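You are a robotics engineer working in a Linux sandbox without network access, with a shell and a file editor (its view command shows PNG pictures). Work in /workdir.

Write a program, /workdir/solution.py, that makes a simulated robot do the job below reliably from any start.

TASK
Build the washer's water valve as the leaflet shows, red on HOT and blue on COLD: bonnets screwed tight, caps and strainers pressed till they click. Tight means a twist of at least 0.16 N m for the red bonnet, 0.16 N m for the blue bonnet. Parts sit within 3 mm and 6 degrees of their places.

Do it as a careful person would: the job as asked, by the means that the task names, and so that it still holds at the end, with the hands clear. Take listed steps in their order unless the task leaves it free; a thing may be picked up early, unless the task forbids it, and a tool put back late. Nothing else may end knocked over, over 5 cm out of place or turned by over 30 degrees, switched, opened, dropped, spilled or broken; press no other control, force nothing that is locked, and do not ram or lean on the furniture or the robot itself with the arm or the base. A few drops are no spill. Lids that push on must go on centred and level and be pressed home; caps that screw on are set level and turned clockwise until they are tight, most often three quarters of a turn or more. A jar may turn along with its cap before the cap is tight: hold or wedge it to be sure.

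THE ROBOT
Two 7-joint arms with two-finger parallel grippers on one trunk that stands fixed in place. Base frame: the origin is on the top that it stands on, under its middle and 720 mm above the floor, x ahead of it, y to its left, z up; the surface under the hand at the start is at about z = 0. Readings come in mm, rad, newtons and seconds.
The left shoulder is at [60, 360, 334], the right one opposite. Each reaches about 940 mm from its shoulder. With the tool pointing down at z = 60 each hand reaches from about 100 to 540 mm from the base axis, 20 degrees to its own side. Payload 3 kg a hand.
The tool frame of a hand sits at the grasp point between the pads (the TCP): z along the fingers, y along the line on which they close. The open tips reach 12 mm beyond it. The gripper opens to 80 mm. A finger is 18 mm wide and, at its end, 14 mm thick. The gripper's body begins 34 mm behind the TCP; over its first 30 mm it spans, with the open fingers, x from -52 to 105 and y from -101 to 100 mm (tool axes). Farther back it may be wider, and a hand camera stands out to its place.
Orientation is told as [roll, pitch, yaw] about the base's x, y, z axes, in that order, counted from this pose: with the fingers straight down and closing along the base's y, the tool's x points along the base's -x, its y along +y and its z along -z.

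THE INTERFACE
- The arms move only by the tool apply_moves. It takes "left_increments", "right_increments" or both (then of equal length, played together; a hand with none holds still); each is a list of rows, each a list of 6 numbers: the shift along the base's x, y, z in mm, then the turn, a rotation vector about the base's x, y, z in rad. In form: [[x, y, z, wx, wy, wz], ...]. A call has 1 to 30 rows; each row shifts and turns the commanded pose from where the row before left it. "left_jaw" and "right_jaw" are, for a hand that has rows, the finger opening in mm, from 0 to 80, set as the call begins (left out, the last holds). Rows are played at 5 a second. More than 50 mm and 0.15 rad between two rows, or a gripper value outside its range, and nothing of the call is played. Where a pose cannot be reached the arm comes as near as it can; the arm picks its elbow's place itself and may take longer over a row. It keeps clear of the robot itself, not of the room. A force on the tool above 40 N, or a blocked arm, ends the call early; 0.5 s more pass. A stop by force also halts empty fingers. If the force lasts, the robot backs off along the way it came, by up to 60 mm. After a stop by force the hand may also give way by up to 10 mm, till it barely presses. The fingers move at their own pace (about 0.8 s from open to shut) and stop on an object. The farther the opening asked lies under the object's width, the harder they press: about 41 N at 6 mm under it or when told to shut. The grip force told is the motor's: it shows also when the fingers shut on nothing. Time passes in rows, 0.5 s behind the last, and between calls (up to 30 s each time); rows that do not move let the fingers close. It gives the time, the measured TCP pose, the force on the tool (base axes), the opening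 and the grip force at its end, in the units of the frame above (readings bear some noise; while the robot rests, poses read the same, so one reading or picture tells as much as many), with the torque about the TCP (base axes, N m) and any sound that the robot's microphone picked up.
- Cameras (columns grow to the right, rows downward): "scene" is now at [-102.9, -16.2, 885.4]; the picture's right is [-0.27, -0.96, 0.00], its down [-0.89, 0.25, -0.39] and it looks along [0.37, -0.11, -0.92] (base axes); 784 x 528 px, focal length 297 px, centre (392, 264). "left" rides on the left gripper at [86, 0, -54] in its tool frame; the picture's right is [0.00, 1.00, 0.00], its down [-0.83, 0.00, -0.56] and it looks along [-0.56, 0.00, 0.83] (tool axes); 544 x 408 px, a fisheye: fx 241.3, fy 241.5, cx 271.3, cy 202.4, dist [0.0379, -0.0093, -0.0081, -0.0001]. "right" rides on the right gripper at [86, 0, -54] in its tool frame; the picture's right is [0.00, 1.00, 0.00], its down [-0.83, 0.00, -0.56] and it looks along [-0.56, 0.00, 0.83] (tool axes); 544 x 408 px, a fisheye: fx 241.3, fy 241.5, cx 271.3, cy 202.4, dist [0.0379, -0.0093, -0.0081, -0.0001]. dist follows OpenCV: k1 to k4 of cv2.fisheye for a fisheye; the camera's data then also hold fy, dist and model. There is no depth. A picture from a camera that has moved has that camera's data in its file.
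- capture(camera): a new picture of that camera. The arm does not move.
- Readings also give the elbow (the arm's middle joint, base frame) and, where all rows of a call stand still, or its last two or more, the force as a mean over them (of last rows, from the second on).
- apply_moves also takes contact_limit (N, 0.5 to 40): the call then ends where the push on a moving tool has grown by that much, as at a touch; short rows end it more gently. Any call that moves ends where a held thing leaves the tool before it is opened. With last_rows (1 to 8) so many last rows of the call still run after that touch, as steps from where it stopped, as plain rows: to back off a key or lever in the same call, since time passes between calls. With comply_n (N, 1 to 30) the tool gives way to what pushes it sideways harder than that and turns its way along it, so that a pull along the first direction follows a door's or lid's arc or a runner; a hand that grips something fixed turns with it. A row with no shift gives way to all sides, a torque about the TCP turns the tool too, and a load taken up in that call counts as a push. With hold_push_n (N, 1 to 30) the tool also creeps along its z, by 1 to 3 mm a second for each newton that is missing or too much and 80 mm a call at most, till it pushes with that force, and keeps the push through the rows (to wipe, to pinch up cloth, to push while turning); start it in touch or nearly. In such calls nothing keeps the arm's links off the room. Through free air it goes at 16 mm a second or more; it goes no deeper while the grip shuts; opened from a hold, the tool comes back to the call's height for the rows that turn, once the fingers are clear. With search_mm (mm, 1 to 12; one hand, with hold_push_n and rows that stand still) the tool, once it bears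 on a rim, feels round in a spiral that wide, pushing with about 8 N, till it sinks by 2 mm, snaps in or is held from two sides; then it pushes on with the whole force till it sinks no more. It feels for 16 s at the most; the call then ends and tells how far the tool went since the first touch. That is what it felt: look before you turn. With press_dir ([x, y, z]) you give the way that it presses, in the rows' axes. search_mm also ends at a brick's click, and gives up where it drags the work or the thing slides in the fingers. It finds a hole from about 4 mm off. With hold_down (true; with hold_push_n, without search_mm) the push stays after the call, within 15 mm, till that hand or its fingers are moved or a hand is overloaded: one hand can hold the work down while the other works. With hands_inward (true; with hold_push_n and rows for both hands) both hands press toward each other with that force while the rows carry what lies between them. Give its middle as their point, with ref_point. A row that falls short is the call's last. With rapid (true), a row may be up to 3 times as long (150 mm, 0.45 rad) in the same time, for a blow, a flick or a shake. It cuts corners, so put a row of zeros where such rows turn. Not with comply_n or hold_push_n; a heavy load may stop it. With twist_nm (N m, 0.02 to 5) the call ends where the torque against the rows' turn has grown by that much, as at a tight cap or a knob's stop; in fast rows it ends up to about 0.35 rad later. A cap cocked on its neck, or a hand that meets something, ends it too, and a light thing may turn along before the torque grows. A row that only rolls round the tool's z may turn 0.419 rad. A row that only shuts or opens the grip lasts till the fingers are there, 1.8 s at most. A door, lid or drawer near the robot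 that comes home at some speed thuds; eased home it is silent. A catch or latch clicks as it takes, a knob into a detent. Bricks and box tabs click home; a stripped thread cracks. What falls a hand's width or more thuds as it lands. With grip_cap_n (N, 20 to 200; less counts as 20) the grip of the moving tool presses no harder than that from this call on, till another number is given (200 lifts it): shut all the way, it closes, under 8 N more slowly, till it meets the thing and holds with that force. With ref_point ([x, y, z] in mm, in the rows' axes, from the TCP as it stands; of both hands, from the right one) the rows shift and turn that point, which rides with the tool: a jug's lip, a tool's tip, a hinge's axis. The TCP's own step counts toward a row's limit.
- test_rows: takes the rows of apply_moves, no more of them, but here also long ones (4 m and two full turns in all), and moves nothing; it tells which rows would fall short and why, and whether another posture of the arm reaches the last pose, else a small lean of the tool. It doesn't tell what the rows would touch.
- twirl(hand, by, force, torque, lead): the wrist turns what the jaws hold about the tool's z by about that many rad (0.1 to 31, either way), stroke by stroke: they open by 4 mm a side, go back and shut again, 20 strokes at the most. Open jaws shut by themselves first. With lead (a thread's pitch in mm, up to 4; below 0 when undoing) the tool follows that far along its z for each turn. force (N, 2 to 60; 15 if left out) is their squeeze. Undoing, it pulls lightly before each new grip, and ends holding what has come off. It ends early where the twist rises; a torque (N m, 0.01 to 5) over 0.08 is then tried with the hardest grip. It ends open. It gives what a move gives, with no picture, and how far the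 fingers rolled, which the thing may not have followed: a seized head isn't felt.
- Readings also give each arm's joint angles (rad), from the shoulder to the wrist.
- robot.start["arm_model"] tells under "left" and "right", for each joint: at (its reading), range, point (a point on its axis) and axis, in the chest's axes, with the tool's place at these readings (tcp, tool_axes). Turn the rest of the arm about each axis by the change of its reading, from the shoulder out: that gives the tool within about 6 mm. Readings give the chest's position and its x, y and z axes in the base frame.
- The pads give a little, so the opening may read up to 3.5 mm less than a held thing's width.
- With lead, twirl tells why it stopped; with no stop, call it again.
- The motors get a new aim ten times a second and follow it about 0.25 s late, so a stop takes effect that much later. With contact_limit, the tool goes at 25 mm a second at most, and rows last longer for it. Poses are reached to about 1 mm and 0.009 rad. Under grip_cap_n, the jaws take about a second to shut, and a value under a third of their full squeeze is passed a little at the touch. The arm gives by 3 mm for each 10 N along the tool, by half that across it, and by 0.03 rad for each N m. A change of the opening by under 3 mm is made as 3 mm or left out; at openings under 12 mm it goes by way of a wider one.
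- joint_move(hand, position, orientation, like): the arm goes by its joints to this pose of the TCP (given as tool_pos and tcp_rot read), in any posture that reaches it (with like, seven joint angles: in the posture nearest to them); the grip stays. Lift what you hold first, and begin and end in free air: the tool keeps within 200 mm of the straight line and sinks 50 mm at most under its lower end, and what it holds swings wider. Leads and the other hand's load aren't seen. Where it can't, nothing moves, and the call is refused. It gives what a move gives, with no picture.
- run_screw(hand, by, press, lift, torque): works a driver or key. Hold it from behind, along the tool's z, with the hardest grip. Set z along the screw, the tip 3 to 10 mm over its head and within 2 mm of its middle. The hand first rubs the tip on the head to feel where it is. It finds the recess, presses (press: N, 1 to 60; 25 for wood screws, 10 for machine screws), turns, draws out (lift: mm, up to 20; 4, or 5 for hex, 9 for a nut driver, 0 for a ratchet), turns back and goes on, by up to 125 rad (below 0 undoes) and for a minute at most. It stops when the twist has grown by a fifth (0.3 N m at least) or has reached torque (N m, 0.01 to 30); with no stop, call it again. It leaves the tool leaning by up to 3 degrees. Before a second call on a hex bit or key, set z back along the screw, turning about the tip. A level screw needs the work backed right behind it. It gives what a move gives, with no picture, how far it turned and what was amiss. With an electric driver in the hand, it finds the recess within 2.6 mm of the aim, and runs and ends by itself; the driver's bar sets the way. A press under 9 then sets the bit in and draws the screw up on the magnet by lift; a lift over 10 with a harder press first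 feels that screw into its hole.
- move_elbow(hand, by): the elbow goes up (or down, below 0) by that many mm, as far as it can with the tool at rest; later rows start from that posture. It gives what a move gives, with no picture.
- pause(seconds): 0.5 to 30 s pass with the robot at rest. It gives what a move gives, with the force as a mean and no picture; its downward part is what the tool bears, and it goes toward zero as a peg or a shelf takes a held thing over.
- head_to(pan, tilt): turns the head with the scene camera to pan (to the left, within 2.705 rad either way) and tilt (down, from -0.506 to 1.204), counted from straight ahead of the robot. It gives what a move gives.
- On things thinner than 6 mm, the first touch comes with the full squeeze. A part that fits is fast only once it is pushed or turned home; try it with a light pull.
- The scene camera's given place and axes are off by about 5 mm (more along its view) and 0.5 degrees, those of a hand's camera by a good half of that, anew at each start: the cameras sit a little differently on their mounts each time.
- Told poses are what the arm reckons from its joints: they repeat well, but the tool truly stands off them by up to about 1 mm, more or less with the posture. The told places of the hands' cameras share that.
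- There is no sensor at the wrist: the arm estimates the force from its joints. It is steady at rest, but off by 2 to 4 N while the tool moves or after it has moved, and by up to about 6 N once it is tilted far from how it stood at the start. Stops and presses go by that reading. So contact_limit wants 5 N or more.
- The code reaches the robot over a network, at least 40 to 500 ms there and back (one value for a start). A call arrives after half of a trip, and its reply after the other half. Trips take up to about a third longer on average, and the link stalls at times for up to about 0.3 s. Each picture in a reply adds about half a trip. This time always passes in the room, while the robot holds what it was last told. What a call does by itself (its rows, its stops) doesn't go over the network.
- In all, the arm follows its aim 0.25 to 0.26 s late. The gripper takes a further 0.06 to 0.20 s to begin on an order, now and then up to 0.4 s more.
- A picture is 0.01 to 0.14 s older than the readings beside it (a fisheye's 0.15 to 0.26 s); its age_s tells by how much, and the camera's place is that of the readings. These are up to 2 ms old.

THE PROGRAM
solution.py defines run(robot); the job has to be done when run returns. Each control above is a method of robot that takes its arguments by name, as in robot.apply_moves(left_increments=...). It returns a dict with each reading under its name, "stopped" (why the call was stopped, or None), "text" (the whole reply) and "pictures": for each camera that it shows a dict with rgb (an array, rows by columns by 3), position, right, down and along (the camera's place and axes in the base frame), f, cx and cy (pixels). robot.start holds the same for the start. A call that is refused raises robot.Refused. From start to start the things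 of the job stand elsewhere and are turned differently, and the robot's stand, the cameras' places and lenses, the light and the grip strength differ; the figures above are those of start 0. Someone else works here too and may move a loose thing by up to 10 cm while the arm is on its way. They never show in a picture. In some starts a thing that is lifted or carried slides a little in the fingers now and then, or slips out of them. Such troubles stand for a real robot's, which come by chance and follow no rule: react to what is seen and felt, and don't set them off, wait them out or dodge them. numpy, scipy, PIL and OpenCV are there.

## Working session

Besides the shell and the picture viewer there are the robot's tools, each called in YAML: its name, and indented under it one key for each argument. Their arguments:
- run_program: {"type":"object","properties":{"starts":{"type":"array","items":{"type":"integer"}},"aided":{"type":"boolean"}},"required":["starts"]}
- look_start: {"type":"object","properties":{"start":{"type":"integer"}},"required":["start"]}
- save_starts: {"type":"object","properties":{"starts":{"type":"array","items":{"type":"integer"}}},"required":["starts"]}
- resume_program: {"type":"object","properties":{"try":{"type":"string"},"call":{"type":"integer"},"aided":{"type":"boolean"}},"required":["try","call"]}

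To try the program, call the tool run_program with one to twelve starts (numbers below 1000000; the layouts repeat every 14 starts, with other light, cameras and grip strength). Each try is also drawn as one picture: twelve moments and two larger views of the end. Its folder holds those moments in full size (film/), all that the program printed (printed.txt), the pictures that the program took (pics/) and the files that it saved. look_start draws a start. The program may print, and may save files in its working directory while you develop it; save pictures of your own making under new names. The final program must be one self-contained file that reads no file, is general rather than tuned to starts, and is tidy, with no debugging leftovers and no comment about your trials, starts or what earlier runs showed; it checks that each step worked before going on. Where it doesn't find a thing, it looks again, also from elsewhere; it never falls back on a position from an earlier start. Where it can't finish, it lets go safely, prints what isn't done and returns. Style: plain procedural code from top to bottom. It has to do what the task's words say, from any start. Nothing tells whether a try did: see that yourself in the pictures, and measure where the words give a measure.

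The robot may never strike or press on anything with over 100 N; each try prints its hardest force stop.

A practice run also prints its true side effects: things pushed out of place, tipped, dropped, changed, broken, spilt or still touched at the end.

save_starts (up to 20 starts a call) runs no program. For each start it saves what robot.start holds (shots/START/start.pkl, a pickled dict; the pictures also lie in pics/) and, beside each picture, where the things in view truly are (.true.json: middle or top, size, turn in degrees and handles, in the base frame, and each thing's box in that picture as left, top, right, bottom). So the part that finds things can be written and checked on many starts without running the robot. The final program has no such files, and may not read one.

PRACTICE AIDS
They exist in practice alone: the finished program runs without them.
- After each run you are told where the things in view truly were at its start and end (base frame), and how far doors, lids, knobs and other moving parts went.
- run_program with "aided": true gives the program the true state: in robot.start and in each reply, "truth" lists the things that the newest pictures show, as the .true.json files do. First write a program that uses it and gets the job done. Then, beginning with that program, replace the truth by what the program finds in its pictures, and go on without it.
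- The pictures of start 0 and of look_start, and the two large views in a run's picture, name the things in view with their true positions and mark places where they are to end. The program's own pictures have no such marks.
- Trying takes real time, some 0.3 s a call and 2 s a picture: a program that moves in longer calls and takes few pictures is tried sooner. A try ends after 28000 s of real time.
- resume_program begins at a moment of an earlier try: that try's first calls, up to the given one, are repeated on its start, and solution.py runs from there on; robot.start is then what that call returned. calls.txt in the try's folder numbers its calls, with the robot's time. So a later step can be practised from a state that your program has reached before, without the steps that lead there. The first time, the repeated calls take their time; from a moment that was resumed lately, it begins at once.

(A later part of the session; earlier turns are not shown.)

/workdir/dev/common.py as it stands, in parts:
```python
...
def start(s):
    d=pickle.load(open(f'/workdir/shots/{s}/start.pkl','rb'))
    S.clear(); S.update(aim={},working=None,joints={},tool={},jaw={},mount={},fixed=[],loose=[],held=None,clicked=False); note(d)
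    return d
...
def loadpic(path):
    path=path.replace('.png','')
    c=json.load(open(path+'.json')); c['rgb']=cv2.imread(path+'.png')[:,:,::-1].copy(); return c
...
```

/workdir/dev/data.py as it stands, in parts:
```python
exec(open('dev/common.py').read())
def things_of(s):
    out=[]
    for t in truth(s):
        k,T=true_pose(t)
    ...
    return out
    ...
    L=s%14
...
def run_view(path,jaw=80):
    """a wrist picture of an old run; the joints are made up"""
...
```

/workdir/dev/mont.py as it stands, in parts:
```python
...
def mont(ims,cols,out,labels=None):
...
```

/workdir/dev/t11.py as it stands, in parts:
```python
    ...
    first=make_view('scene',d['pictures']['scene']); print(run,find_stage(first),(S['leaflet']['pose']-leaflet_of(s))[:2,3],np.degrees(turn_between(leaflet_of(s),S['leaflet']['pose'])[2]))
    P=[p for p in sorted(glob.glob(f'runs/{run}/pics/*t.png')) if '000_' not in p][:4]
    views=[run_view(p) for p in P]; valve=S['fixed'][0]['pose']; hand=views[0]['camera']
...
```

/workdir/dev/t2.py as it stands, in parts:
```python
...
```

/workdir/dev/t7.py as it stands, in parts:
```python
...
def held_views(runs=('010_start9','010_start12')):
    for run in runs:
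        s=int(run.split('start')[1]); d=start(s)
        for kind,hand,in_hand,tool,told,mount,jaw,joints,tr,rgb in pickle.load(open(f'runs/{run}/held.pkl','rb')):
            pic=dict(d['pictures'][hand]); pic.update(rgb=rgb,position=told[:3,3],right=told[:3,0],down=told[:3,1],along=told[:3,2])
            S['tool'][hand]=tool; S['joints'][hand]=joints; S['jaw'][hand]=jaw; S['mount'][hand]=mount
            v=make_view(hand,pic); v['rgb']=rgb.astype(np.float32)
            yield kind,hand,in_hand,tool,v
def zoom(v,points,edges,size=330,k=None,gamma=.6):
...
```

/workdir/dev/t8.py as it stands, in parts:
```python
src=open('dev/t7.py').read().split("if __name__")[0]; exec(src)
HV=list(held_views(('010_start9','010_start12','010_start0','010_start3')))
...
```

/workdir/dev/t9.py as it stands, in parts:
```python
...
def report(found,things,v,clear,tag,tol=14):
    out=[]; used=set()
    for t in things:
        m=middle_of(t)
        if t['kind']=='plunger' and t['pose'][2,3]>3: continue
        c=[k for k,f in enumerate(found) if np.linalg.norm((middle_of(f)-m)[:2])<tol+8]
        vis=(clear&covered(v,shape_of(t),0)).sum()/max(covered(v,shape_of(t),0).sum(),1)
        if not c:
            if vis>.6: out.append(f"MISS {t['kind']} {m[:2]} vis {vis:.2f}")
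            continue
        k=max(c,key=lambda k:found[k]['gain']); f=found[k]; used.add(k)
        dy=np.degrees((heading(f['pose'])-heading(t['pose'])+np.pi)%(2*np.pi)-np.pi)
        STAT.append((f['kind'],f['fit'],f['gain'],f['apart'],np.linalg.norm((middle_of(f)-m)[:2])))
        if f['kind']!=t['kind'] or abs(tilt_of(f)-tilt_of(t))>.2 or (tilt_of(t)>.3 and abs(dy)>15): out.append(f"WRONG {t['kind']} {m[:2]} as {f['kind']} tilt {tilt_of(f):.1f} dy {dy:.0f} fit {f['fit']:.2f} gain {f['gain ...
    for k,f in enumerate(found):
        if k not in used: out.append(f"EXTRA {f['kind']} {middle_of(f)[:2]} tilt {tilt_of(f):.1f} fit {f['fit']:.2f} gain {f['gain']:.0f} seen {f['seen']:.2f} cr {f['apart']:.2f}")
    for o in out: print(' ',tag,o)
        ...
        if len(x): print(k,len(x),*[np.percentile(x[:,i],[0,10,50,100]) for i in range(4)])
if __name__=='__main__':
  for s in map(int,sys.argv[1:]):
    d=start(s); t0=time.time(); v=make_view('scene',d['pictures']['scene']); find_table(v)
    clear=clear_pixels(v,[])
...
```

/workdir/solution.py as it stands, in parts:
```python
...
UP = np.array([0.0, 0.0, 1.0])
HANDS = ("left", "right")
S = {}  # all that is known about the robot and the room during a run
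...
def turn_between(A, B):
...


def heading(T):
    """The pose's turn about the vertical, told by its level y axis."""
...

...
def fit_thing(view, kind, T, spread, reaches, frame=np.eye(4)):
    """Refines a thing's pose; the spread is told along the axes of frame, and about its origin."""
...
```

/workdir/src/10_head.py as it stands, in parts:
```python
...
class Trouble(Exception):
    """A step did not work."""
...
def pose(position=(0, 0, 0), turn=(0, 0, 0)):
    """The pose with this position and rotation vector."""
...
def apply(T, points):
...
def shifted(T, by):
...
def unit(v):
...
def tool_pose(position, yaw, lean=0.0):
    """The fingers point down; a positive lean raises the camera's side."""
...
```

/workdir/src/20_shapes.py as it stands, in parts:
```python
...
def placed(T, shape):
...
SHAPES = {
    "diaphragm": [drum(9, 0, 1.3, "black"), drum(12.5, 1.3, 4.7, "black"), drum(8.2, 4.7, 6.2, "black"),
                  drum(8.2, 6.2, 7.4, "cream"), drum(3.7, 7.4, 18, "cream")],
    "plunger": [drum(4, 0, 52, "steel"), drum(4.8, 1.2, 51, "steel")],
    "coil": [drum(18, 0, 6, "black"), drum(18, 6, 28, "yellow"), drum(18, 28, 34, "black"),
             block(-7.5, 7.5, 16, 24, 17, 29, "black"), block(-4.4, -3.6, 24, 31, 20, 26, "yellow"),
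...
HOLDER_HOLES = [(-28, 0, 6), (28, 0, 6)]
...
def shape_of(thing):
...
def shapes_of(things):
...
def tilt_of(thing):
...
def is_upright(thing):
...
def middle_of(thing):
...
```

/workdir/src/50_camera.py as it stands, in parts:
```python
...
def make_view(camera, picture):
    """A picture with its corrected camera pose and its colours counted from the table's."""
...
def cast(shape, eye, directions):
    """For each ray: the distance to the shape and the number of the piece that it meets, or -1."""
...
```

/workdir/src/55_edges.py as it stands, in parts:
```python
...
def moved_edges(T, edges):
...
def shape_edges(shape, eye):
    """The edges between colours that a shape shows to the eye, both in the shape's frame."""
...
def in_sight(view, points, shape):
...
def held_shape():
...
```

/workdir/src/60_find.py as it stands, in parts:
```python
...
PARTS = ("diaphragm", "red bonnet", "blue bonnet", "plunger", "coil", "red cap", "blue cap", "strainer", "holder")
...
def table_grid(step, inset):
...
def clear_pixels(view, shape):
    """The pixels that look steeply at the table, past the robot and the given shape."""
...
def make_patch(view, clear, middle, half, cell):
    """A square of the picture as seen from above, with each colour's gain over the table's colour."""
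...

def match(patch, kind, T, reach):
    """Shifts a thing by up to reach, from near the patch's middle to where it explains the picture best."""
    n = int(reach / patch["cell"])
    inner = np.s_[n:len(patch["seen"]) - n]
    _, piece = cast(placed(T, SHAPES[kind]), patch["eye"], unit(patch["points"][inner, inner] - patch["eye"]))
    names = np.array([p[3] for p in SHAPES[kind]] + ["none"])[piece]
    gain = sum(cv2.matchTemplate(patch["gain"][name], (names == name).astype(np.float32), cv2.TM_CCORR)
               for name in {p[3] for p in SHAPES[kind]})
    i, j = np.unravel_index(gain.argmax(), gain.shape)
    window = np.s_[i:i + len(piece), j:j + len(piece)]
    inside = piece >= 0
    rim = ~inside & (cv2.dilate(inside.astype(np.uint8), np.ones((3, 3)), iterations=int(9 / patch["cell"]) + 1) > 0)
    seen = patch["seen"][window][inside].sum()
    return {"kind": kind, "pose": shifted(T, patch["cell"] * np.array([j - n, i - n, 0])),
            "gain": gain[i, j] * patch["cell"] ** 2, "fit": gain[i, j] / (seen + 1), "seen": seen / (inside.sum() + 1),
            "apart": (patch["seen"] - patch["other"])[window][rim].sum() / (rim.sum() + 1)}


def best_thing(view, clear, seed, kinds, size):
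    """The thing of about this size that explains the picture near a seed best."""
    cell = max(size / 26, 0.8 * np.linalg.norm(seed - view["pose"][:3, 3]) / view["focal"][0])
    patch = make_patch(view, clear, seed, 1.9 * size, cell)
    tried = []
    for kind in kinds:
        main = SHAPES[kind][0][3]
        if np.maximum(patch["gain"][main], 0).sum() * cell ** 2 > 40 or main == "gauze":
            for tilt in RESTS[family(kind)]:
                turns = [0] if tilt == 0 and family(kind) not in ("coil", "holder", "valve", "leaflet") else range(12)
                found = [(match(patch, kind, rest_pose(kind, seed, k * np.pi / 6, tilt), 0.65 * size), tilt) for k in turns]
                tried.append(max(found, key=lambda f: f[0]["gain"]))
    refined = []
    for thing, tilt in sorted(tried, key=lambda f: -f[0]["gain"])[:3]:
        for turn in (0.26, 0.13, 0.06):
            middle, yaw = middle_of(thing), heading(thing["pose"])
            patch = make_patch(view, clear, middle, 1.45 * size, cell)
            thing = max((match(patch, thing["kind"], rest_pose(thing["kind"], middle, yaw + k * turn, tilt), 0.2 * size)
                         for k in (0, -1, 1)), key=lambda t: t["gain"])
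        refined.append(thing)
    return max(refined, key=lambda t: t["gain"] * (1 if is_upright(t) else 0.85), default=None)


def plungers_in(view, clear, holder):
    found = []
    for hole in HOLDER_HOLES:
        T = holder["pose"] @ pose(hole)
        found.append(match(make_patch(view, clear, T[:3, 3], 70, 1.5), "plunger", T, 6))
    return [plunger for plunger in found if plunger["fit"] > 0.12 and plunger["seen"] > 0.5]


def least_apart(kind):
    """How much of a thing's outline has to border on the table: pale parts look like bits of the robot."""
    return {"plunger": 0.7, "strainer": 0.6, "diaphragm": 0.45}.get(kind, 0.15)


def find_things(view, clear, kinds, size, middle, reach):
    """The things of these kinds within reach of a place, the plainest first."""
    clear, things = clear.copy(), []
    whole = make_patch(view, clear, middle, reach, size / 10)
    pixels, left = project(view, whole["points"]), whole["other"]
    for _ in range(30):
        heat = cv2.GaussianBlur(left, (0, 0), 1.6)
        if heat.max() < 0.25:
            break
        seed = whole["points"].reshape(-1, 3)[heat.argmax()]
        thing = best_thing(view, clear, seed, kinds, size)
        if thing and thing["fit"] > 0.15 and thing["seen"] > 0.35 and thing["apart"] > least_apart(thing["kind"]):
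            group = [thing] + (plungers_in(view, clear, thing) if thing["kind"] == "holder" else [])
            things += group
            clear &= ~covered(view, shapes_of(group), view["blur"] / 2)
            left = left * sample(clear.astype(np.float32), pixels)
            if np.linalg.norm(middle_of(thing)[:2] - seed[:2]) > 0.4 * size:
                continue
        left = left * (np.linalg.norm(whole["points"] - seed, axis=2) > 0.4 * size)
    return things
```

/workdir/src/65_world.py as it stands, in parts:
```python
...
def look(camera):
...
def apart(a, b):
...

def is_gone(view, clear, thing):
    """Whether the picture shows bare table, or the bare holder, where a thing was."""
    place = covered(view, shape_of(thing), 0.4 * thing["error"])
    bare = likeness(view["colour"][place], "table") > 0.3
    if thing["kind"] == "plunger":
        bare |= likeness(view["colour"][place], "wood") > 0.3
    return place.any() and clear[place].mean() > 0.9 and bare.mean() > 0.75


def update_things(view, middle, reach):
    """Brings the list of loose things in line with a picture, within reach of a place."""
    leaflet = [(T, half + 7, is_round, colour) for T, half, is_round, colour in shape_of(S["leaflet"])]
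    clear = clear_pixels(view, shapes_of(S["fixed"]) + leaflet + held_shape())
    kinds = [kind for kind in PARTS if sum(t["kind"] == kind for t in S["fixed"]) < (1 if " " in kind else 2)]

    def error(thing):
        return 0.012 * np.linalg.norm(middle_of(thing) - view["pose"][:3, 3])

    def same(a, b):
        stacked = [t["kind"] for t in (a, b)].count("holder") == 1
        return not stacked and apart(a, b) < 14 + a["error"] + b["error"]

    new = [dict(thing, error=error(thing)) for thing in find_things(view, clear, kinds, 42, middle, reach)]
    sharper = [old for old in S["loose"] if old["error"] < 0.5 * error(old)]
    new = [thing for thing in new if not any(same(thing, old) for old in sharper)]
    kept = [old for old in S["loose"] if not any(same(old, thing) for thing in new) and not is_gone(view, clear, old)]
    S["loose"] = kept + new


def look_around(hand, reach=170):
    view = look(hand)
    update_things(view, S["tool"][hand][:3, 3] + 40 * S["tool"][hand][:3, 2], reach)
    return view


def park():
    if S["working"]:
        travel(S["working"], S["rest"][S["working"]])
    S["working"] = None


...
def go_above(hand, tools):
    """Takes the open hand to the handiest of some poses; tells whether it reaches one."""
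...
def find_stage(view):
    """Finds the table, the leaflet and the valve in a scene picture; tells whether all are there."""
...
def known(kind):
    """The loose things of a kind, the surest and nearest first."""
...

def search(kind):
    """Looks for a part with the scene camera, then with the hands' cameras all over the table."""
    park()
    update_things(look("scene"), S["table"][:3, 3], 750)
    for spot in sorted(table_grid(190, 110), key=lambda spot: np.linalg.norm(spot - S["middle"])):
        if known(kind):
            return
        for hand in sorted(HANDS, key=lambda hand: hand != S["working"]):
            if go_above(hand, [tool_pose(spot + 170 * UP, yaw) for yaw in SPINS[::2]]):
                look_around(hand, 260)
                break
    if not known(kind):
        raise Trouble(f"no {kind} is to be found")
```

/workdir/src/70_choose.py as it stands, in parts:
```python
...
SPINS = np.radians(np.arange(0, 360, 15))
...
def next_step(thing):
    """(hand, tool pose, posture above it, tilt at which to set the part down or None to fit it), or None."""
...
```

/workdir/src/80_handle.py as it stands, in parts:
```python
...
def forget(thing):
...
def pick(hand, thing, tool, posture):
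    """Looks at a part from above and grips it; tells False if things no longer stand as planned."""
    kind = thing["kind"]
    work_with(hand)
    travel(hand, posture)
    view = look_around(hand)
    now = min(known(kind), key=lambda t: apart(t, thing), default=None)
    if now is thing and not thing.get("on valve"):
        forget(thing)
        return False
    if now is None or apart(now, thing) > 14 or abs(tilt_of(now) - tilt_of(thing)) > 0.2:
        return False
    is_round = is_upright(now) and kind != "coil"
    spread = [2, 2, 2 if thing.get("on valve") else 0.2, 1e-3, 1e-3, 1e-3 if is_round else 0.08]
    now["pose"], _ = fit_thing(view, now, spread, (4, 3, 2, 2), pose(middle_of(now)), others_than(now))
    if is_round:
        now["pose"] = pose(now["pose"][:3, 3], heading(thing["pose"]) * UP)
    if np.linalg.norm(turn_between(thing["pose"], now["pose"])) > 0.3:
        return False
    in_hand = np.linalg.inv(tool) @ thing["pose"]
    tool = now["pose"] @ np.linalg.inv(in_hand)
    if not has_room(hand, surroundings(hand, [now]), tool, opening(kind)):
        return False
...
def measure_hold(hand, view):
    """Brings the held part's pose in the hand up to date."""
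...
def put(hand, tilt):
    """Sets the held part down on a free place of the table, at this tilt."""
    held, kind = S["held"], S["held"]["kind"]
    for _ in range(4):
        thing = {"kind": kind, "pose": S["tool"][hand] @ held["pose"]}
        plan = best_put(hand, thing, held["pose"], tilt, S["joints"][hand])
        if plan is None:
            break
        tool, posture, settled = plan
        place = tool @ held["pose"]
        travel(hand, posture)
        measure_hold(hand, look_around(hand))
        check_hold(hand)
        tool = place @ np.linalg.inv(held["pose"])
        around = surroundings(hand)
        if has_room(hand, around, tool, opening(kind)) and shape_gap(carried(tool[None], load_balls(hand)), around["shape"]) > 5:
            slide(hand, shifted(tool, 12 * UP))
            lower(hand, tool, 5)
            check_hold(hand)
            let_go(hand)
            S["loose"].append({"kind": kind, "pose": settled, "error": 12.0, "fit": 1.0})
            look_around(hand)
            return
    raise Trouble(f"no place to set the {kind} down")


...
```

```bash
cd /workdir && python3 - <<'E'
def sub(p,a,b):
    s=open(p).read(); assert a in s,(p,a); open(p,'w').write(s.replace(a,b))
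def between(p,a,b,new):
    s=open(p).read(); i=s.index(a); j=s.index(b,i) if b else len(s); open(p,'w').write(s[:i]+new+s[j:])
between('src/60_find.py','def match(','def best_thing','''def match(patch, kind, T, reach, hiding=()):
    """Shifts a thing by up to reach, from near the patch's middle to where it explains the picture best."""
    n = int(reach / patch["cell"])
    inner = np.s_[n:len(patch["seen"]) - n]
    shape = placed(T, SHAPES[kind])
    _, piece = cast(shape + shapes_of(hiding), patch["eye"], unit(patch["points"][inner, inner] - patch["eye"]))
    piece[piece >= len(shape)] = -1
    names = np.array([p[3] for p in shape] + ["none"])[piece]
    gain = sum(cv2.matchTemplate(patch["gain"][name], (names == name).astype(np.float32), cv2.TM_CCORR)
               for name in {p[3] for p in shape})
    i, j = np.unravel_index(gain.argmax(), gain.shape)
    seen, other = (patch[key][i:i + len(piece), j:j + len(piece)] for key in ("seen", "other"))
    inside = piece >= 0
    rim = ~inside & (cv2.dilate(inside.astype(np.uint8), np.ones((3, 3)), iterations=int(9 / patch["cell"]) + 1) > 0)
    distance = np.linalg.norm(T[:3, 3] - patch["eye"])
    return {"kind": kind, "pose": shifted(T, patch["cell"] * np.array([j - n, i - n, 0])),
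            "gain": gain[i, j] * patch["cell"] ** 2,  # the area that it explains
            "fit": gain[i, j] / (seen[inside].sum() + 1),  # from -1 on bare table to 1 where all colours agree
            "seen": seen[inside].sum() / (inside.sum() + 1),
            "free": (seen - other)[rim].sum() / (rim.sum() + 1),  # the share of its outline that borders on table
            "error": 0.012 * distance + 40 * (1 - seen[rim].sum() / max(rim.sum(), 1))}


''')
between('src/60_find.py','def plungers_in(','def find_things','''def plungers_in(view, clear, holder):
    found = []
    for hole in HOLDER_HOLES if view["camera"] in HANDS else []:
        T = holder["pose"] @ pose(hole)
        found.append(match(make_patch(view, clear, T[:3, 3], 80, 1.2), "plunger", T, 5, [holder]))
    return [plunger for plunger in found if plunger["fit"] > 0.2 and plunger["seen"] > 0.5]


def is_plain(thing):
    """Whether a match can be believed; pale parts look like bits of the robot, so they have to stand free."""
    least_free = {"plunger": 0.7, "strainer": 0.5, "diaphragm": 0.4}.get(thing["kind"], 0.15)
    return thing["fit"] > 0.15 and thing["seen"] > 0.35 and thing["free"] > least_free


''')
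sub('src/60_find.py','''if thing and thing["fit"] > 0.15 and thing["seen"] > 0.35 and thing["apart"] > least_apart(thing["kind"]):''','if thing and is_plain(thing):')
between('src/65_world.py','def is_gone(','def park','''def is_gone(view, clear, thing):
    """Whether the picture shows bare table where a thing was."""
    patch = make_patch(view, clear, middle_of(thing), 70 + thing["error"], 2)
    best = match(patch, thing["kind"], thing["pose"], min(thing["error"], 12))
    return best["seen"] > 0.9 and best["fit"] < -0.5


def is_same(old, new):
    """Whether a new sighting stands for an older one; a holder also stands for the plungers that were in it."""
    if new["kind"] == "holder" and old["kind"] == "plunger":
        return is_upright(old) and apart(old, new) < 45
    return (old["kind"] == "holder") == (new["kind"] == "holder") and apart(old, new) < 16 + min(old["error"] + new["error"], 16)


def update_things(view, middle, reach):
    """Brings the list of loose things in line with a picture, within reach of a place; gives what it shows."""
    leaflet = [(T, half + 7, is_round, colour) for T, half, is_round, colour in shape_of(S["leaflet"])]
    clear = clear_pixels(view, shapes_of(S["fixed"]) + leaflet + held_shape())
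    kinds = [kind for kind in PARTS if sum(t["kind"] == kind for t in S["fixed"]) < (1 if " " in kind else 2)]
    seen = find_things(view, clear, kinds, 42, middle, reach)
    things = [old for old in S["loose"] if not is_gone(view, clear, old)]
    for new in seen:
        rivals = [old for old in things if is_same(old, new)]
        if all(new["error"] < old["error"] + 2 for old in rivals if (old["kind"], new["kind"]) != ("plunger", "holder")):
            things = [old for old in things if not any(old is rival for rival in rivals)] + [new]
    S["loose"] = things
    return seen


def look_around(hand, reach=170):
    """A picture from the hand, and the things that it shows near the fingers."""
    view = look(hand)
    return view, update_things(view, S["tool"][hand][:3, 3] + 40 * S["tool"][hand][:3, 2], reach)


''')
between('src/65_world.py','def search(',None,'''def look_at(spot):
    for hand in sorted(HANDS, key=lambda hand: hand != S["working"]):
        if go_above(hand, [tool_pose((spot[0], spot[1], 150), yaw) for yaw in SPINS[::2]]):
            look_around(hand, 260)
            return


def search(kind):
    """Looks for a part: at likely places, then with the scene camera, then from above all over the table."""
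    likely = [thing for thing in S["loose"] if (thing["kind"] == "holder" and kind == "plunger")
              or (thing["kind"] in ("strainer", "diaphragm") and thing["error"] > 8 and thing["fit"] < 0.7)]
    for thing in likely:
        if not known(kind):
            look_at(middle_of(thing))
    if not known(kind):
        park()
        update_things(look("scene"), S["table"][:3, 3], 750)
    for spot in sorted(table_grid(190, 110), key=lambda spot: np.linalg.norm(spot - S["middle"])):
        if not known(kind):
            look_at(spot)
    if not known(kind):
        raise Trouble(f"no {kind} is to be found")


''')
between('src/80_handle.py','    view = look_around(hand)\n    now =','    is_round =','''    view, seen = look_around(hand)
    now = min((t for t in seen if t["kind"] == kind), key=lambda t: apart(t, thing), default=None)
    forget(thing)
    if now is None or apart(now, thing) > 45:
        return False
    S["loose"] = [t for t in S["loose"] if not is_same(t, now)] + [now]
    if apart(now, thing) > 14 or abs(tilt_of(now) - tilt_of(thing)) > 0.2:
        return False
''')
sub('src/80_handle.py','2 if thing.get("on valve") else 0.2','0.2')
sub('src/80_handle.py','measure_hold(hand, look_around(hand))','measure_hold(hand, look_around(hand)[0])')
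E
sed -i "s/f\['apart'\]/f['free']/g" dev/t9.py
python3 dev/t11.py 010_start0 010_start3 > /tmp/o1 2>&1 & python3 dev/t11.py 010_start9 010_start12 > /tmp/o2 2>&1; wait; cat /tmp/o1 /tmp/o2 | grep -v "^\[\|^leaf"
```

```text
010_start0 True [1.48 3.68] -0.2105628065342212
scene 11 blue b:1/13/0.8 blue c:2/12/0.8 coil:2/11/0.6 coil:5/13/0.5 diaphr:2/12/0.8 diaphr:3/14/0.7 holder:4/13/0.7 red bo:3/14/0.7 red ca:2/11/0.9 strain:2/12/0.9 strain:4/14/0.8
5.1 12 blue b:1/13/0.8 blue c:2/13/0.7 coil:2/11/0.6 coil:5/13/0.5 diaphr:2/12/0.8 diaphr:3/14/0.7 holder:1/6/0.8 plunge:3/4/0.6 red bo:3/14/0.7 red ca:2/11/0.9 strain:1/3/0.9 strain:4/14/0.8
2.5 13 blue b:1/13/0.8 blue c:2/13/0.7 coil:2/11/0.6 coil:5/13/0.5 diaphr:2/12/0.8 diaphr:3/14/0.7 holder:1/3/0.9 plunge:4/3/0.6 plunge:6/4/0.6 red bo:3/14/0.7 red ca:2/11/0.9 strain:1/5/0.9 strain:4/14/0.8
3.1 13 blue b:8/14/0.8 blue c:3/13/0.9 coil:2/11/0.6 coil:5/13/0.5 diaphr:1/11/0.8 diaphr:3/14/0.7 holder:1/3/0.9 plunge:4/3/0.6 plunge:6/4/0.6 red bo:3/14/0.7 red ca:2/11/0.9 strain:1/3/0.9 strain:4/14/0.8
4.5 13 blue b:8/14/0.8 blue c:1/12/0.8 coil:2/11/0.6 coil:5/13/0.5 diaphr:1/11/0.8 diaphr:3/14/0.7 holder:1/3/0.9 plunge:4/3/0.6 plunge:6/4/0.6 red bo:3/14/0.7 red ca:2/11/0.9 strain:1/3/0.9 strain:4/14/0.8
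010_start3 True [-0.87 15.83] 1.1502734797781256
scene 10 blue b:5/11/0.7 coil:1/15/0.6 coil:6/11/0.6 diaphr:3/12/0.8 diaphr:4/13/0.8 holder:3/13/0.8 red bo:3/20/0.5 red ca:6/11/0.9 strain:5/13/0.9 strain:7/11/0.9
3.7 10 blue b:5/11/0.7 coil:1/15/0.6 coil:6/11/0.6 diaphr:1/3/0.8 diaphr:3/12/0.8 holder:3/13/0.8 red bo:3/20/0.5 red ca:6/11/0.9 strain:2/4/0.8 strain:3/8/0.8
2.6 12 blue b:5/11/0.7 coil:1/15/0.6 coil:1/4/0.7 diaphr:2/3/0.9 diaphr:3/12/0.8 holder:13/4/0.8 plunge:19/7/0.3 plunge:8/3/0.4 red bo:3/20/0.5 red ca:2/3/0.8 strain:2/3/0.8 strain:3/8/0.8
3.2 12 blue b:5/11/0.7 coil:1/15/0.6 coil:1/4/0.7 diaphr:1/4/0.8 diaphr:2/3/0.9 holder:13/4/0.8 plunge:19/7/0.3 plunge:8/3/0.4 red bo:3/20/0.5 red ca:1/3/0.7 strain:2/3/0.8 strain:3/4/0.8
6.2 12 blue b:6/5/0.6 coil:1/15/0.6 coil:1/4/0.7 diaphr:1/3/0.8 diaphr:1/4/0.8 holder:13/4/0.8 plunge:19/7/0.3 plunge:8/3/0.4 red bo:3/20/0.5 red ca:1/3/0.8 strain:2/3/0.8 strain:3/4/0.8
010_start9 True [-2.06  7.91] -0.7393755097716737
scene 11 blue b:2/13/0.7 blue c:2/12/0.9 coil:1/13/0.4 coil:2/14/0.6 diaphr:1/11/0.7 holder!plunger:25/11/0.9 red bo:2/19/0.8 red ca:6/13/0.7 strain!diaphragm:5/14/0.5 strain:2/12/0.9 strain:4/13/0.9
6.1 11 blue b:2/13/0.7 blue c:1/3/0.9 coil:1/13/0.4 coil:1/4/0.6 diaphr:1/11/0.7 holder!plunger:25/11/0.9 red bo:2/19/0.5 red ca:6/13/0.7 strain!diaphragm:5/14/0.5 strain:2/12/0.9 strain:4/13/0.9
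5.6 13 blue b:6/15/0.6 blue c:2/4/0.9 coil:1/3/0.6 coil:1/4/0.6 diaphr:1/11/0.7 holder!plunger:26/4/0.9 plunge:5/4/0.6 plunge:7/19/0.3 red bo:2/19/0.5 red ca:2/3/0.8 strain!diaphragm:5/14/0.5 strain:2/12/0.9 strain:4/13/0.9
5.3 13 blue b:6/15/0.6 blue c:0/3/0.9 coil:0/5/0.6 coil:1/3/0.6 diaphr:1/11/0.7 holder!plunger:26/4/0.9 plunge:5/4/0.6 plunge:7/19/0.3 red bo:3/17/0.6 red ca:0/3/0.7 strain!diaphragm:5/14/0.5 strain:2/12/0.9 strain:3/12/0.7
3.6 13 blue b:6/15/0.6 blue c:0/3/0.9 coil:0/5/0.6 coil:1/5/0.6 diaphr:1/11/0.7 holder!plunger:26/4/0.9 plunge:5/4/0.6 plunge:7/19/0.3 red bo:3/17/0.6 red ca:1/3/0.7 strain!diaphragm:5/14/0.5 strain:2/12/0.9 strain:2/4/0.7
010_start12 True [ 2.49 13.5 ] 0.3401969526192306
scene 10 blue b:2/11/0.8 blue c:2/11/1.0 coil:4/11/0.5 coil:5/13/0.5 diaphr:2/12/0.7 holder:6/19/0.8 red ca:4/12/0.9 strain!diaphragm:7/14/0.6 strain:1/11/1.0 strain:3/12/0.9
2.1 12 blue b:2/11/0.8 blue c:3/3/0.9 coil:4/11/0.5 coil:5/13/0.5 diaphr:2/12/0.7 holder:6/4/0.7 plunge:10/3/0.5 plunge:11/18/0.3 red ca:2/7/0.9 strain!diaphragm:7/14/0.6 strain:1/3/0.8 strain:3/12/0.9
3.9 12 blue b:2/11/0.8 blue c:3/3/0.9 coil:4/11/0.5 coil:5/13/0.5 diaphr:1/5/0.8 holder:3/3/0.8 plunge:4/3/0.5 plunge:7/3/0.6 red ca:2/7/0.9 strain!diaphragm:7/14/0.6 strain:1/3/0.8 strain:3/12/0.9
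2.7 12 blue b:2/11/0.8 blue c:2/3/1.0 coil:4/11/0.5 coil:5/13/0.5 diaphr:1/5/0.8 holder:3/3/0.8 plunge:4/3/0.5 plunge:7/3/0.6 red ca:2/2/0.9 strain!diaphragm:7/14/0.6 strain:1/3/0.8 strain:3/12/0.9
2.8 12 blue b:2/11/0.8 blue c:2/3/1.0 coil:1/5/0.6 coil:5/13/0.5 diaphr:1/5/0.8 holder:2/3/0.6 plunge:4/3/0.6 plunge:5/4/0.5 red ca:2/2/0.9 strain!diaphragm:7/14/0.6 strain:1/3/0.7 strain:3/12/0.9
```

```bash
cd /workdir && cat > dev/t12.py <<'E'
exec(open('dev/t9.py').read().split("if __name__")[0]); exec(open('dev/t7.py').read().split("if __name__")[0].split('\n',1)[1])
def edges_of(v,t,others=()):
    e=moved_edges(t['pose'],shape_edges(SHAPES[t['kind']],apply(np.linalg.inv(t['pose']),v['pose'][:3,3]))); return e[in_sight(v,e[:,:3],shapes_of([t,*others]))]
ims=[];lab=[]
for run,pics,mount in (('010_start9',['256','272','020'],pose([-1.04,4.11,4.21],np.radians([-0.15,0.13,0.09]))),('010_start3',['017','020','021','022'],pose([0.25,3.05,1.12],np.radians([0.2,0.05,0.02])))):
    s=int(run.split('start')[1]); d=start(s); find_stage(make_view('scene',d['pictures']['scene']))
    pl=[t for t in things_of(s) if t['kind']=='plunger']; mid=(pl[0]['pose'][:3,3]+pl[1]['pose'][:3,3])/2
    for p in sorted(glob.glob(f'runs/{run}/pics/*t.png')):
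        if '000_' in p or p.split('_')[-1][:-4]!=('right' if s==9 else 'left'): continue
        C=loadpic(p); 
        if np.linalg.norm(np.array(C['position'])[:2]-mid[:2])>(170 if s==9 else 300) or len(ims)>=8: continue
        S['mount'][p.split('_')[-1][:-4]]=mount; v=run_view(p); clear=clear_pixels(v,[])
        F=find_things(v,clear,['holder'],42,mid,60)
        if not F: continue
        E=[(edges_of(v,t,F),(0,255,0)) for t in F]+[(edges_of(v,t),(0,0,255)) for t in pl]
        ims.append(zoom(v,np.concatenate([e[0][:,:3] for e in E]),E,370)); lab.append(p[-13:]); print(p,[(t['kind'],round(t['fit'],2),round(min(apart(t,x) for x in pl),1)) for t in F])
mont(ims,4,'a.png',lab)
E
python3 dev/t12.py
```

```text
runs/010_start9/pics/118_right.png [('holder', np.float32(0.87), np.float64(25.5)), ('plunger', np.float32(0.45), np.float64(0.6))]
runs/010_start9/pics/126_right.png [('holder', np.float32(0.87), np.float64(25.5)), ('plunger', np.float32(0.44), np.float64(0.6))]
runs/010_start9/pics/129_right.png [('holder', np.float32(0.86), np.float64(26.9)), ('plunger', np.float32(0.35), np.float64(0.4)), ('plunger', np.float32(0.44), np.float64(1.4))]
runs/010_start9/pics/162_right.png [('holder', np.float32(0.81), np.float64(26.2)), ('plunger', np.float32(0.44), np.float64(0.4))]
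runs/010_start9/pics/169_right.png [('holder', np.float32(0.8), np.float64(25.7)), ('plunger', np.float32(0.37), np.float64(0.8))]
runs/010_start9/pics/173_right.png [('holder', np.float32(0.83), np.float64(26.1)), ('plunger', np.float32(0.4), np.float64(0.8)), ('plunger', np.float32(0.45), np.float64(1.2))]
runs/010_start9/pics/252_right.png [('holder', np.float32(0.79), np.float64(26.1)), ('plunger', np.float32(0.35), np.float64(7.3)), ('plunger', np.float32(0.58), np.float64(8.6))]
runs/010_start9/pics/256_right.png [('holder', np.float32(0.7), np.float64(27.5)), ('plunger', np.float32(0.34), np.float64(3.0)), ('plunger', np.float32(0.4), np.float64(1.6))]
```

View /workdir/a.png

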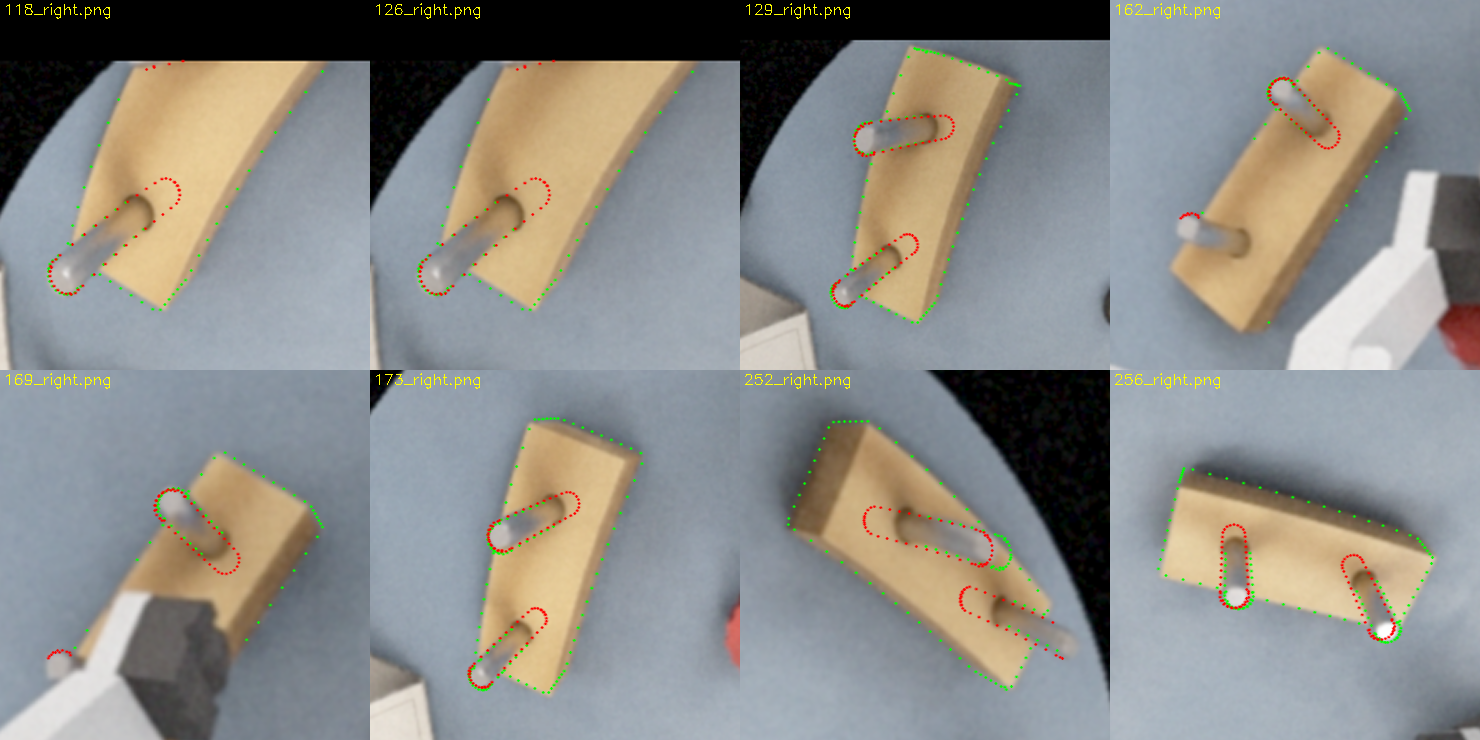

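```bash
cd /workdir && cat > dev/ed.py <<'E'
def sub(p,a,b):
    s=open(p).read(); assert a in s,(p,a); open(p,'w').write(s.replace(a,b))
def between(p,a,b,new):
    s=open(p).read(); i=s.index(a); j=s.index(b,i) if b else len(s); open(p,'w').write(s[:i]+new+s[j:])
E
python3 - <<'E'
exec(open('dev/ed.py').read())
between('src/60_find.py','def plungers_in(','def is_plain','''def plungers_in(view, clear, holder):
    """The plungers that stand in the holder's holes; only a hand's camera can tell."""
    if view["camera"] not in HANDS:
        return []
    holder["pose"], _ = fit_thing(view, holder, [3, 3, 0.1, 1e-3, 1e-3, 0.06], (5, 3, 2), holder["pose"])
    holes = [holder["pose"] @ pose(hole) for hole in HOLDER_HOLES]
    found = [dict(match(make_patch(view, clear, T[:3, 3], 80, 1.2), "plunger", T, 4, [holder]), pose=T) for T in holes]
    return [plunger for plunger in found if plunger["fit"] > 0.15 and plunger["seen"] > 0.5]


''')
sub('src/80_handle.py','spread, (4, 3, 2, 2), pose(middle_of(now))','spread, (5, 4, 3, 2, 2), pose(middle_of(now))')
E
cat > dev/trace.py <<'E'


# ======== development logging only
import pickle, time, traceback
np.set_printoptions(precision=1,suppress=True,linewidth=250)
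_N={'black diaphragm':'diaphragm','steel plunger':'plunger','solenoid coil':'coil','red coil cap':'red cap','blue coil cap':'blue cap','inlet strainer':'strainer','plunger holder':'holder'}
_D={'truth':[],'clock':0,'calls':0,'looks':[]}
_f=open('log.txt','w')
def _log(*a): print(f"[{_D['calls']:3d} {_D['clock']:4.0f}s]",*a,file=_f,flush=True)
def _true(kind,p):
    c=[t for t in _D['truth'] if _N.get(t['name'],t['name'])==kind]
    if not c: return 'no truth'
    t=min(c,key=lambda t:np.linalg.norm(np.array(t['centre'])-p)); m=np.array(t['centre'],float)
    if kind=='coil': m=m-6.5*(pose(turn=np.radians(t['yaw'])*UP)@pose(turn=(0,np.radians(t['tilt']),0)))[:3,1]
    return f"true-est {m-p} tilt {t['tilt']} yaw {t['yaw']}"
class _Spy:
    def __init__(s,r): s.r=r; s.start=r.start; s.Refused=r.Refused
    def __getattr__(s,name):
        def call(**k):
            try: r=getattr(s.r,name)(**k)
            except s.Refused as e: _log('REFUSED',name,e); raise
            _D['calls']+=1; _D['clock']=r.get('clock',_D['clock'])
            if name=='capture':
                tr=r.get('truth',[]); _D['truth']=tr.get('things',tr) if isinstance(tr,dict) else tr
                import copy; _D['looks'].append(copy.deepcopy(dict({x:S.get(x) for x in S if x!='robot'},camera=k['camera'],call=_D['calls'],truth=_D['truth'])))
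            h=k.get('hand') or ('left' if 'left_increments' in k else 'right' if 'right_increments' in k else None)
            st=str(r.get('stopped'))
            if h and (name=='twirl' or 'hold_push_n' in k or r.get('heard') or (st!='None' and 'as much as was asked' not in st)):
                _log('    ',name,{a:b for a,b in k.items() if 'increments' not in a and a not in('like','orientation','position','hand','press_dir')},np.array(r[h+'_tool_pos']),'F',r[h+'_ft_force'],'w',r[h+'_grip_width'],st.split(';')[0][-90:],{a:b for a,b in r.items() if not a.startswith(('left_','right_','chest','head','text','clock','stopped','pictures','truth'))})
            return r
        return call
def _wrap(name,before=None,after=None):
    f=globals()[name]
    def g(*a,**k):
        t0=time.process_time(); b=before(*a) if before else None
        r=f(*a,**k)
        if after: after(r,b,time.process_time()-t0,*a)
        return r
    globals()[name]=g
def _fit(r,b,dt,view,thing,*a):
    if thing['kind'] in('holder','leaflet'): return
    T,share=r; t=dict(kind=thing['kind'],pose=T); fr=a[2]
    _log('    fit',thing['kind'],'moved',(T[:3,3]-thing['pose'][:3,3])@fr[:3,:3],np.degrees(turn_between(thing['pose'],T)@fr[:3,:3]),f'share {share:.2f}',_true(t['kind'],middle_of(t)),f"est yaw {np.degrees(heading(T)):.0f} tilt {np.degrees(tilt_of(t)):.0f}")
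_wrap('fit_thing',None,_fit)
_wrap('fit_valve',None,lambda r,b,dt,v,V:_log('    valve',r[0][:3,3]-V[:3,3],np.degrees(turn_between(V,r[0])),f'{r[1]:.2f}'))
_wrap('calibrate',None,lambda r,b,dt,v,V:_log('calibrate',len(v),r[0][:3,3],r[1][:3,3],f'{np.degrees(heading(r[1])):.2f} {r[2]:.2f}'))
_wrap('survey',None,lambda r,b,dt:_log('survey',f'{dt:.0f}s',[(t['kind'],middle_of(t)[:2].round().tolist(),round(t['error'])) for t in S['loose']]))
_wrap('pick',lambda h,t,tool,q:_log('  pick',t['kind'],h,tool[:3,3],f'lean {np.arcsin(tool[2,0]):.2f} tilt {tilt_of(t):.2f}'),lambda r,b,dt,h,*a:_log('  picked' if r else '  NOT AS PLANNED','w',S['jaw'][h]))
_wrap('put',lambda h,tilt:_log('  put',h,f'{tilt:.2f}'),lambda r,b,dt,h,*a:_log('  was put',S['tool'][h][:3,3],f'cpu {dt:.0f}s'))
_wrap('lower',None,lambda r,b,dt,h,tool,by:_log('    lower',S['tool'][h][:3,3]-tool[:3,3]))
_wrap('search',lambda k:_log('SEARCH',k))
_wrap('recover',lambda *a:_log('RECOVER'))
_wrap('install',lambda *a:_log('install',*a))
_wrap('fit_part',lambda *a:_log('  fit_part',*a))
_print=print
def print(*a,**k):
    _print(*a,**k)
    if 'file' not in k: _log('PRINT',*a)
_run=run
def run(robot):
    try: _run(_Spy(robot))
    except Exception: _log(traceback.format_exc()); raise
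    finally: _log('end cpu',time.process_time()); pickle.dump(_D['looks'],open('looks.pkl','wb'))
E
cat src/*.py dev/trace.py > solution.py && python3 -c "
import ast;ast.parse(open('solution.py').read())"; python3 -m pyflakes solution.py 2>/dev/null | head; python3 dev/t11.py 010_start9 | tail -3; cat dev/t4.py
```

```text
4.7 13 blue b:6/15/0.6 blue c:2/4/0.9 coil:1/3/0.6 coil:1/4/0.6 diaphr:1/11/0.7 holder!plunger:27/4/0.9 plunge:1/4/0.6 plunge:2/19/0.3 red bo:2/19/0.5 red ca:2/3/0.8 strain!diaphragm:5/14/0.5 strain:2/12/0.9 strain:4/13/0.9
5.0 13 blue b:6/15/0.6 blue c:0/3/0.9 coil:0/5/0.6 coil:1/3/0.6 diaphr:1/11/0.7 holder!plunger:27/4/0.9 plunge:1/4/0.6 plunge:2/19/0.3 red bo:3/17/0.6 red ca:0/3/0.7 strain!diaphragm:5/14/0.5 strain:2/12/0.9 strain:3/12/0.7
3.3 13 blue b:6/15/0.6 blue c:0/3/0.9 coil:0/5/0.6 coil:1/5/0.6 diaphr:1/11/0.7 holder!plunger:27/4/0.9 plunge:1/4/0.6 plunge:2/19/0.3 red bo:3/17/0.6 red ca:1/3/0.7 strain!diaphragm:5/14/0.5 strain:2/12/0.9 strain:2/4/0.7
exec(open('dev/t2.py').read())
ORDER=['diaphragm','diaphragm','red bonnet','blue bonnet','plunger','plunger','coil','coil','red cap','blue cap','strainer','strainer']
for s in map(int,sys.argv[1:]):
    setup(s); t0=time.time(); out=[]
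    for kind in ORDER:
        c=[t for t in S['loose'] if t['kind']==kind]
        if not c: out.append('?'); continue
        t=c[0]; o=kind[:7]+':'
        for n in range(5):
            t1=time.time()
            try: hand,tool,q,tilt=next_step(t)
            except Trouble as e: o+='!!!!!!!'; break
            o+=f"{hand[0].upper()}{np.degrees(np.arcsin(tool[2,0])):.0f}"+('p' if abs(tool[2,1])>.1 else '')
            if tilt is None: break
            tool2,q2,P=best_put(hand,t,np.linalg.inv(tool)@t['pose'],tilt,q)
            o+=f">{np.degrees(np.arcsin(tool2[2,0])):.0f}({P[0,3]:.0f},{P[1,3]:.0f})[{time.time()-t1:.0f}s] "; t['pose']=P
        S['loose']=[x for x in S['loose'] if x is not t]; out.append(o)
    print(s,'; '.join(out),round(time.time()-t0),flush=True)
```

```bash
cd /workdir && python3 - <<'E'
exec(open('dev/ed.py').read())
sub('dev/t4.py','''            try: hand,tool,q,tilt=next_step(t)
            except Trouble as e: o+='!!!!!!!'; break
''','''            st=next_step(t)
            if not st: o+='!!!!!!!'; break
            hand,tool,q,tilt=st
''')
E
(python3 dev/t4.py 0 1 2 3 4 5 6 > /tmp/p1 2>&1 &) ; (python3 dev/t4.py 7 8 9 10 11 12 13 > /tmp/p2 2>&1 &)
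```

```text
(no output)
```

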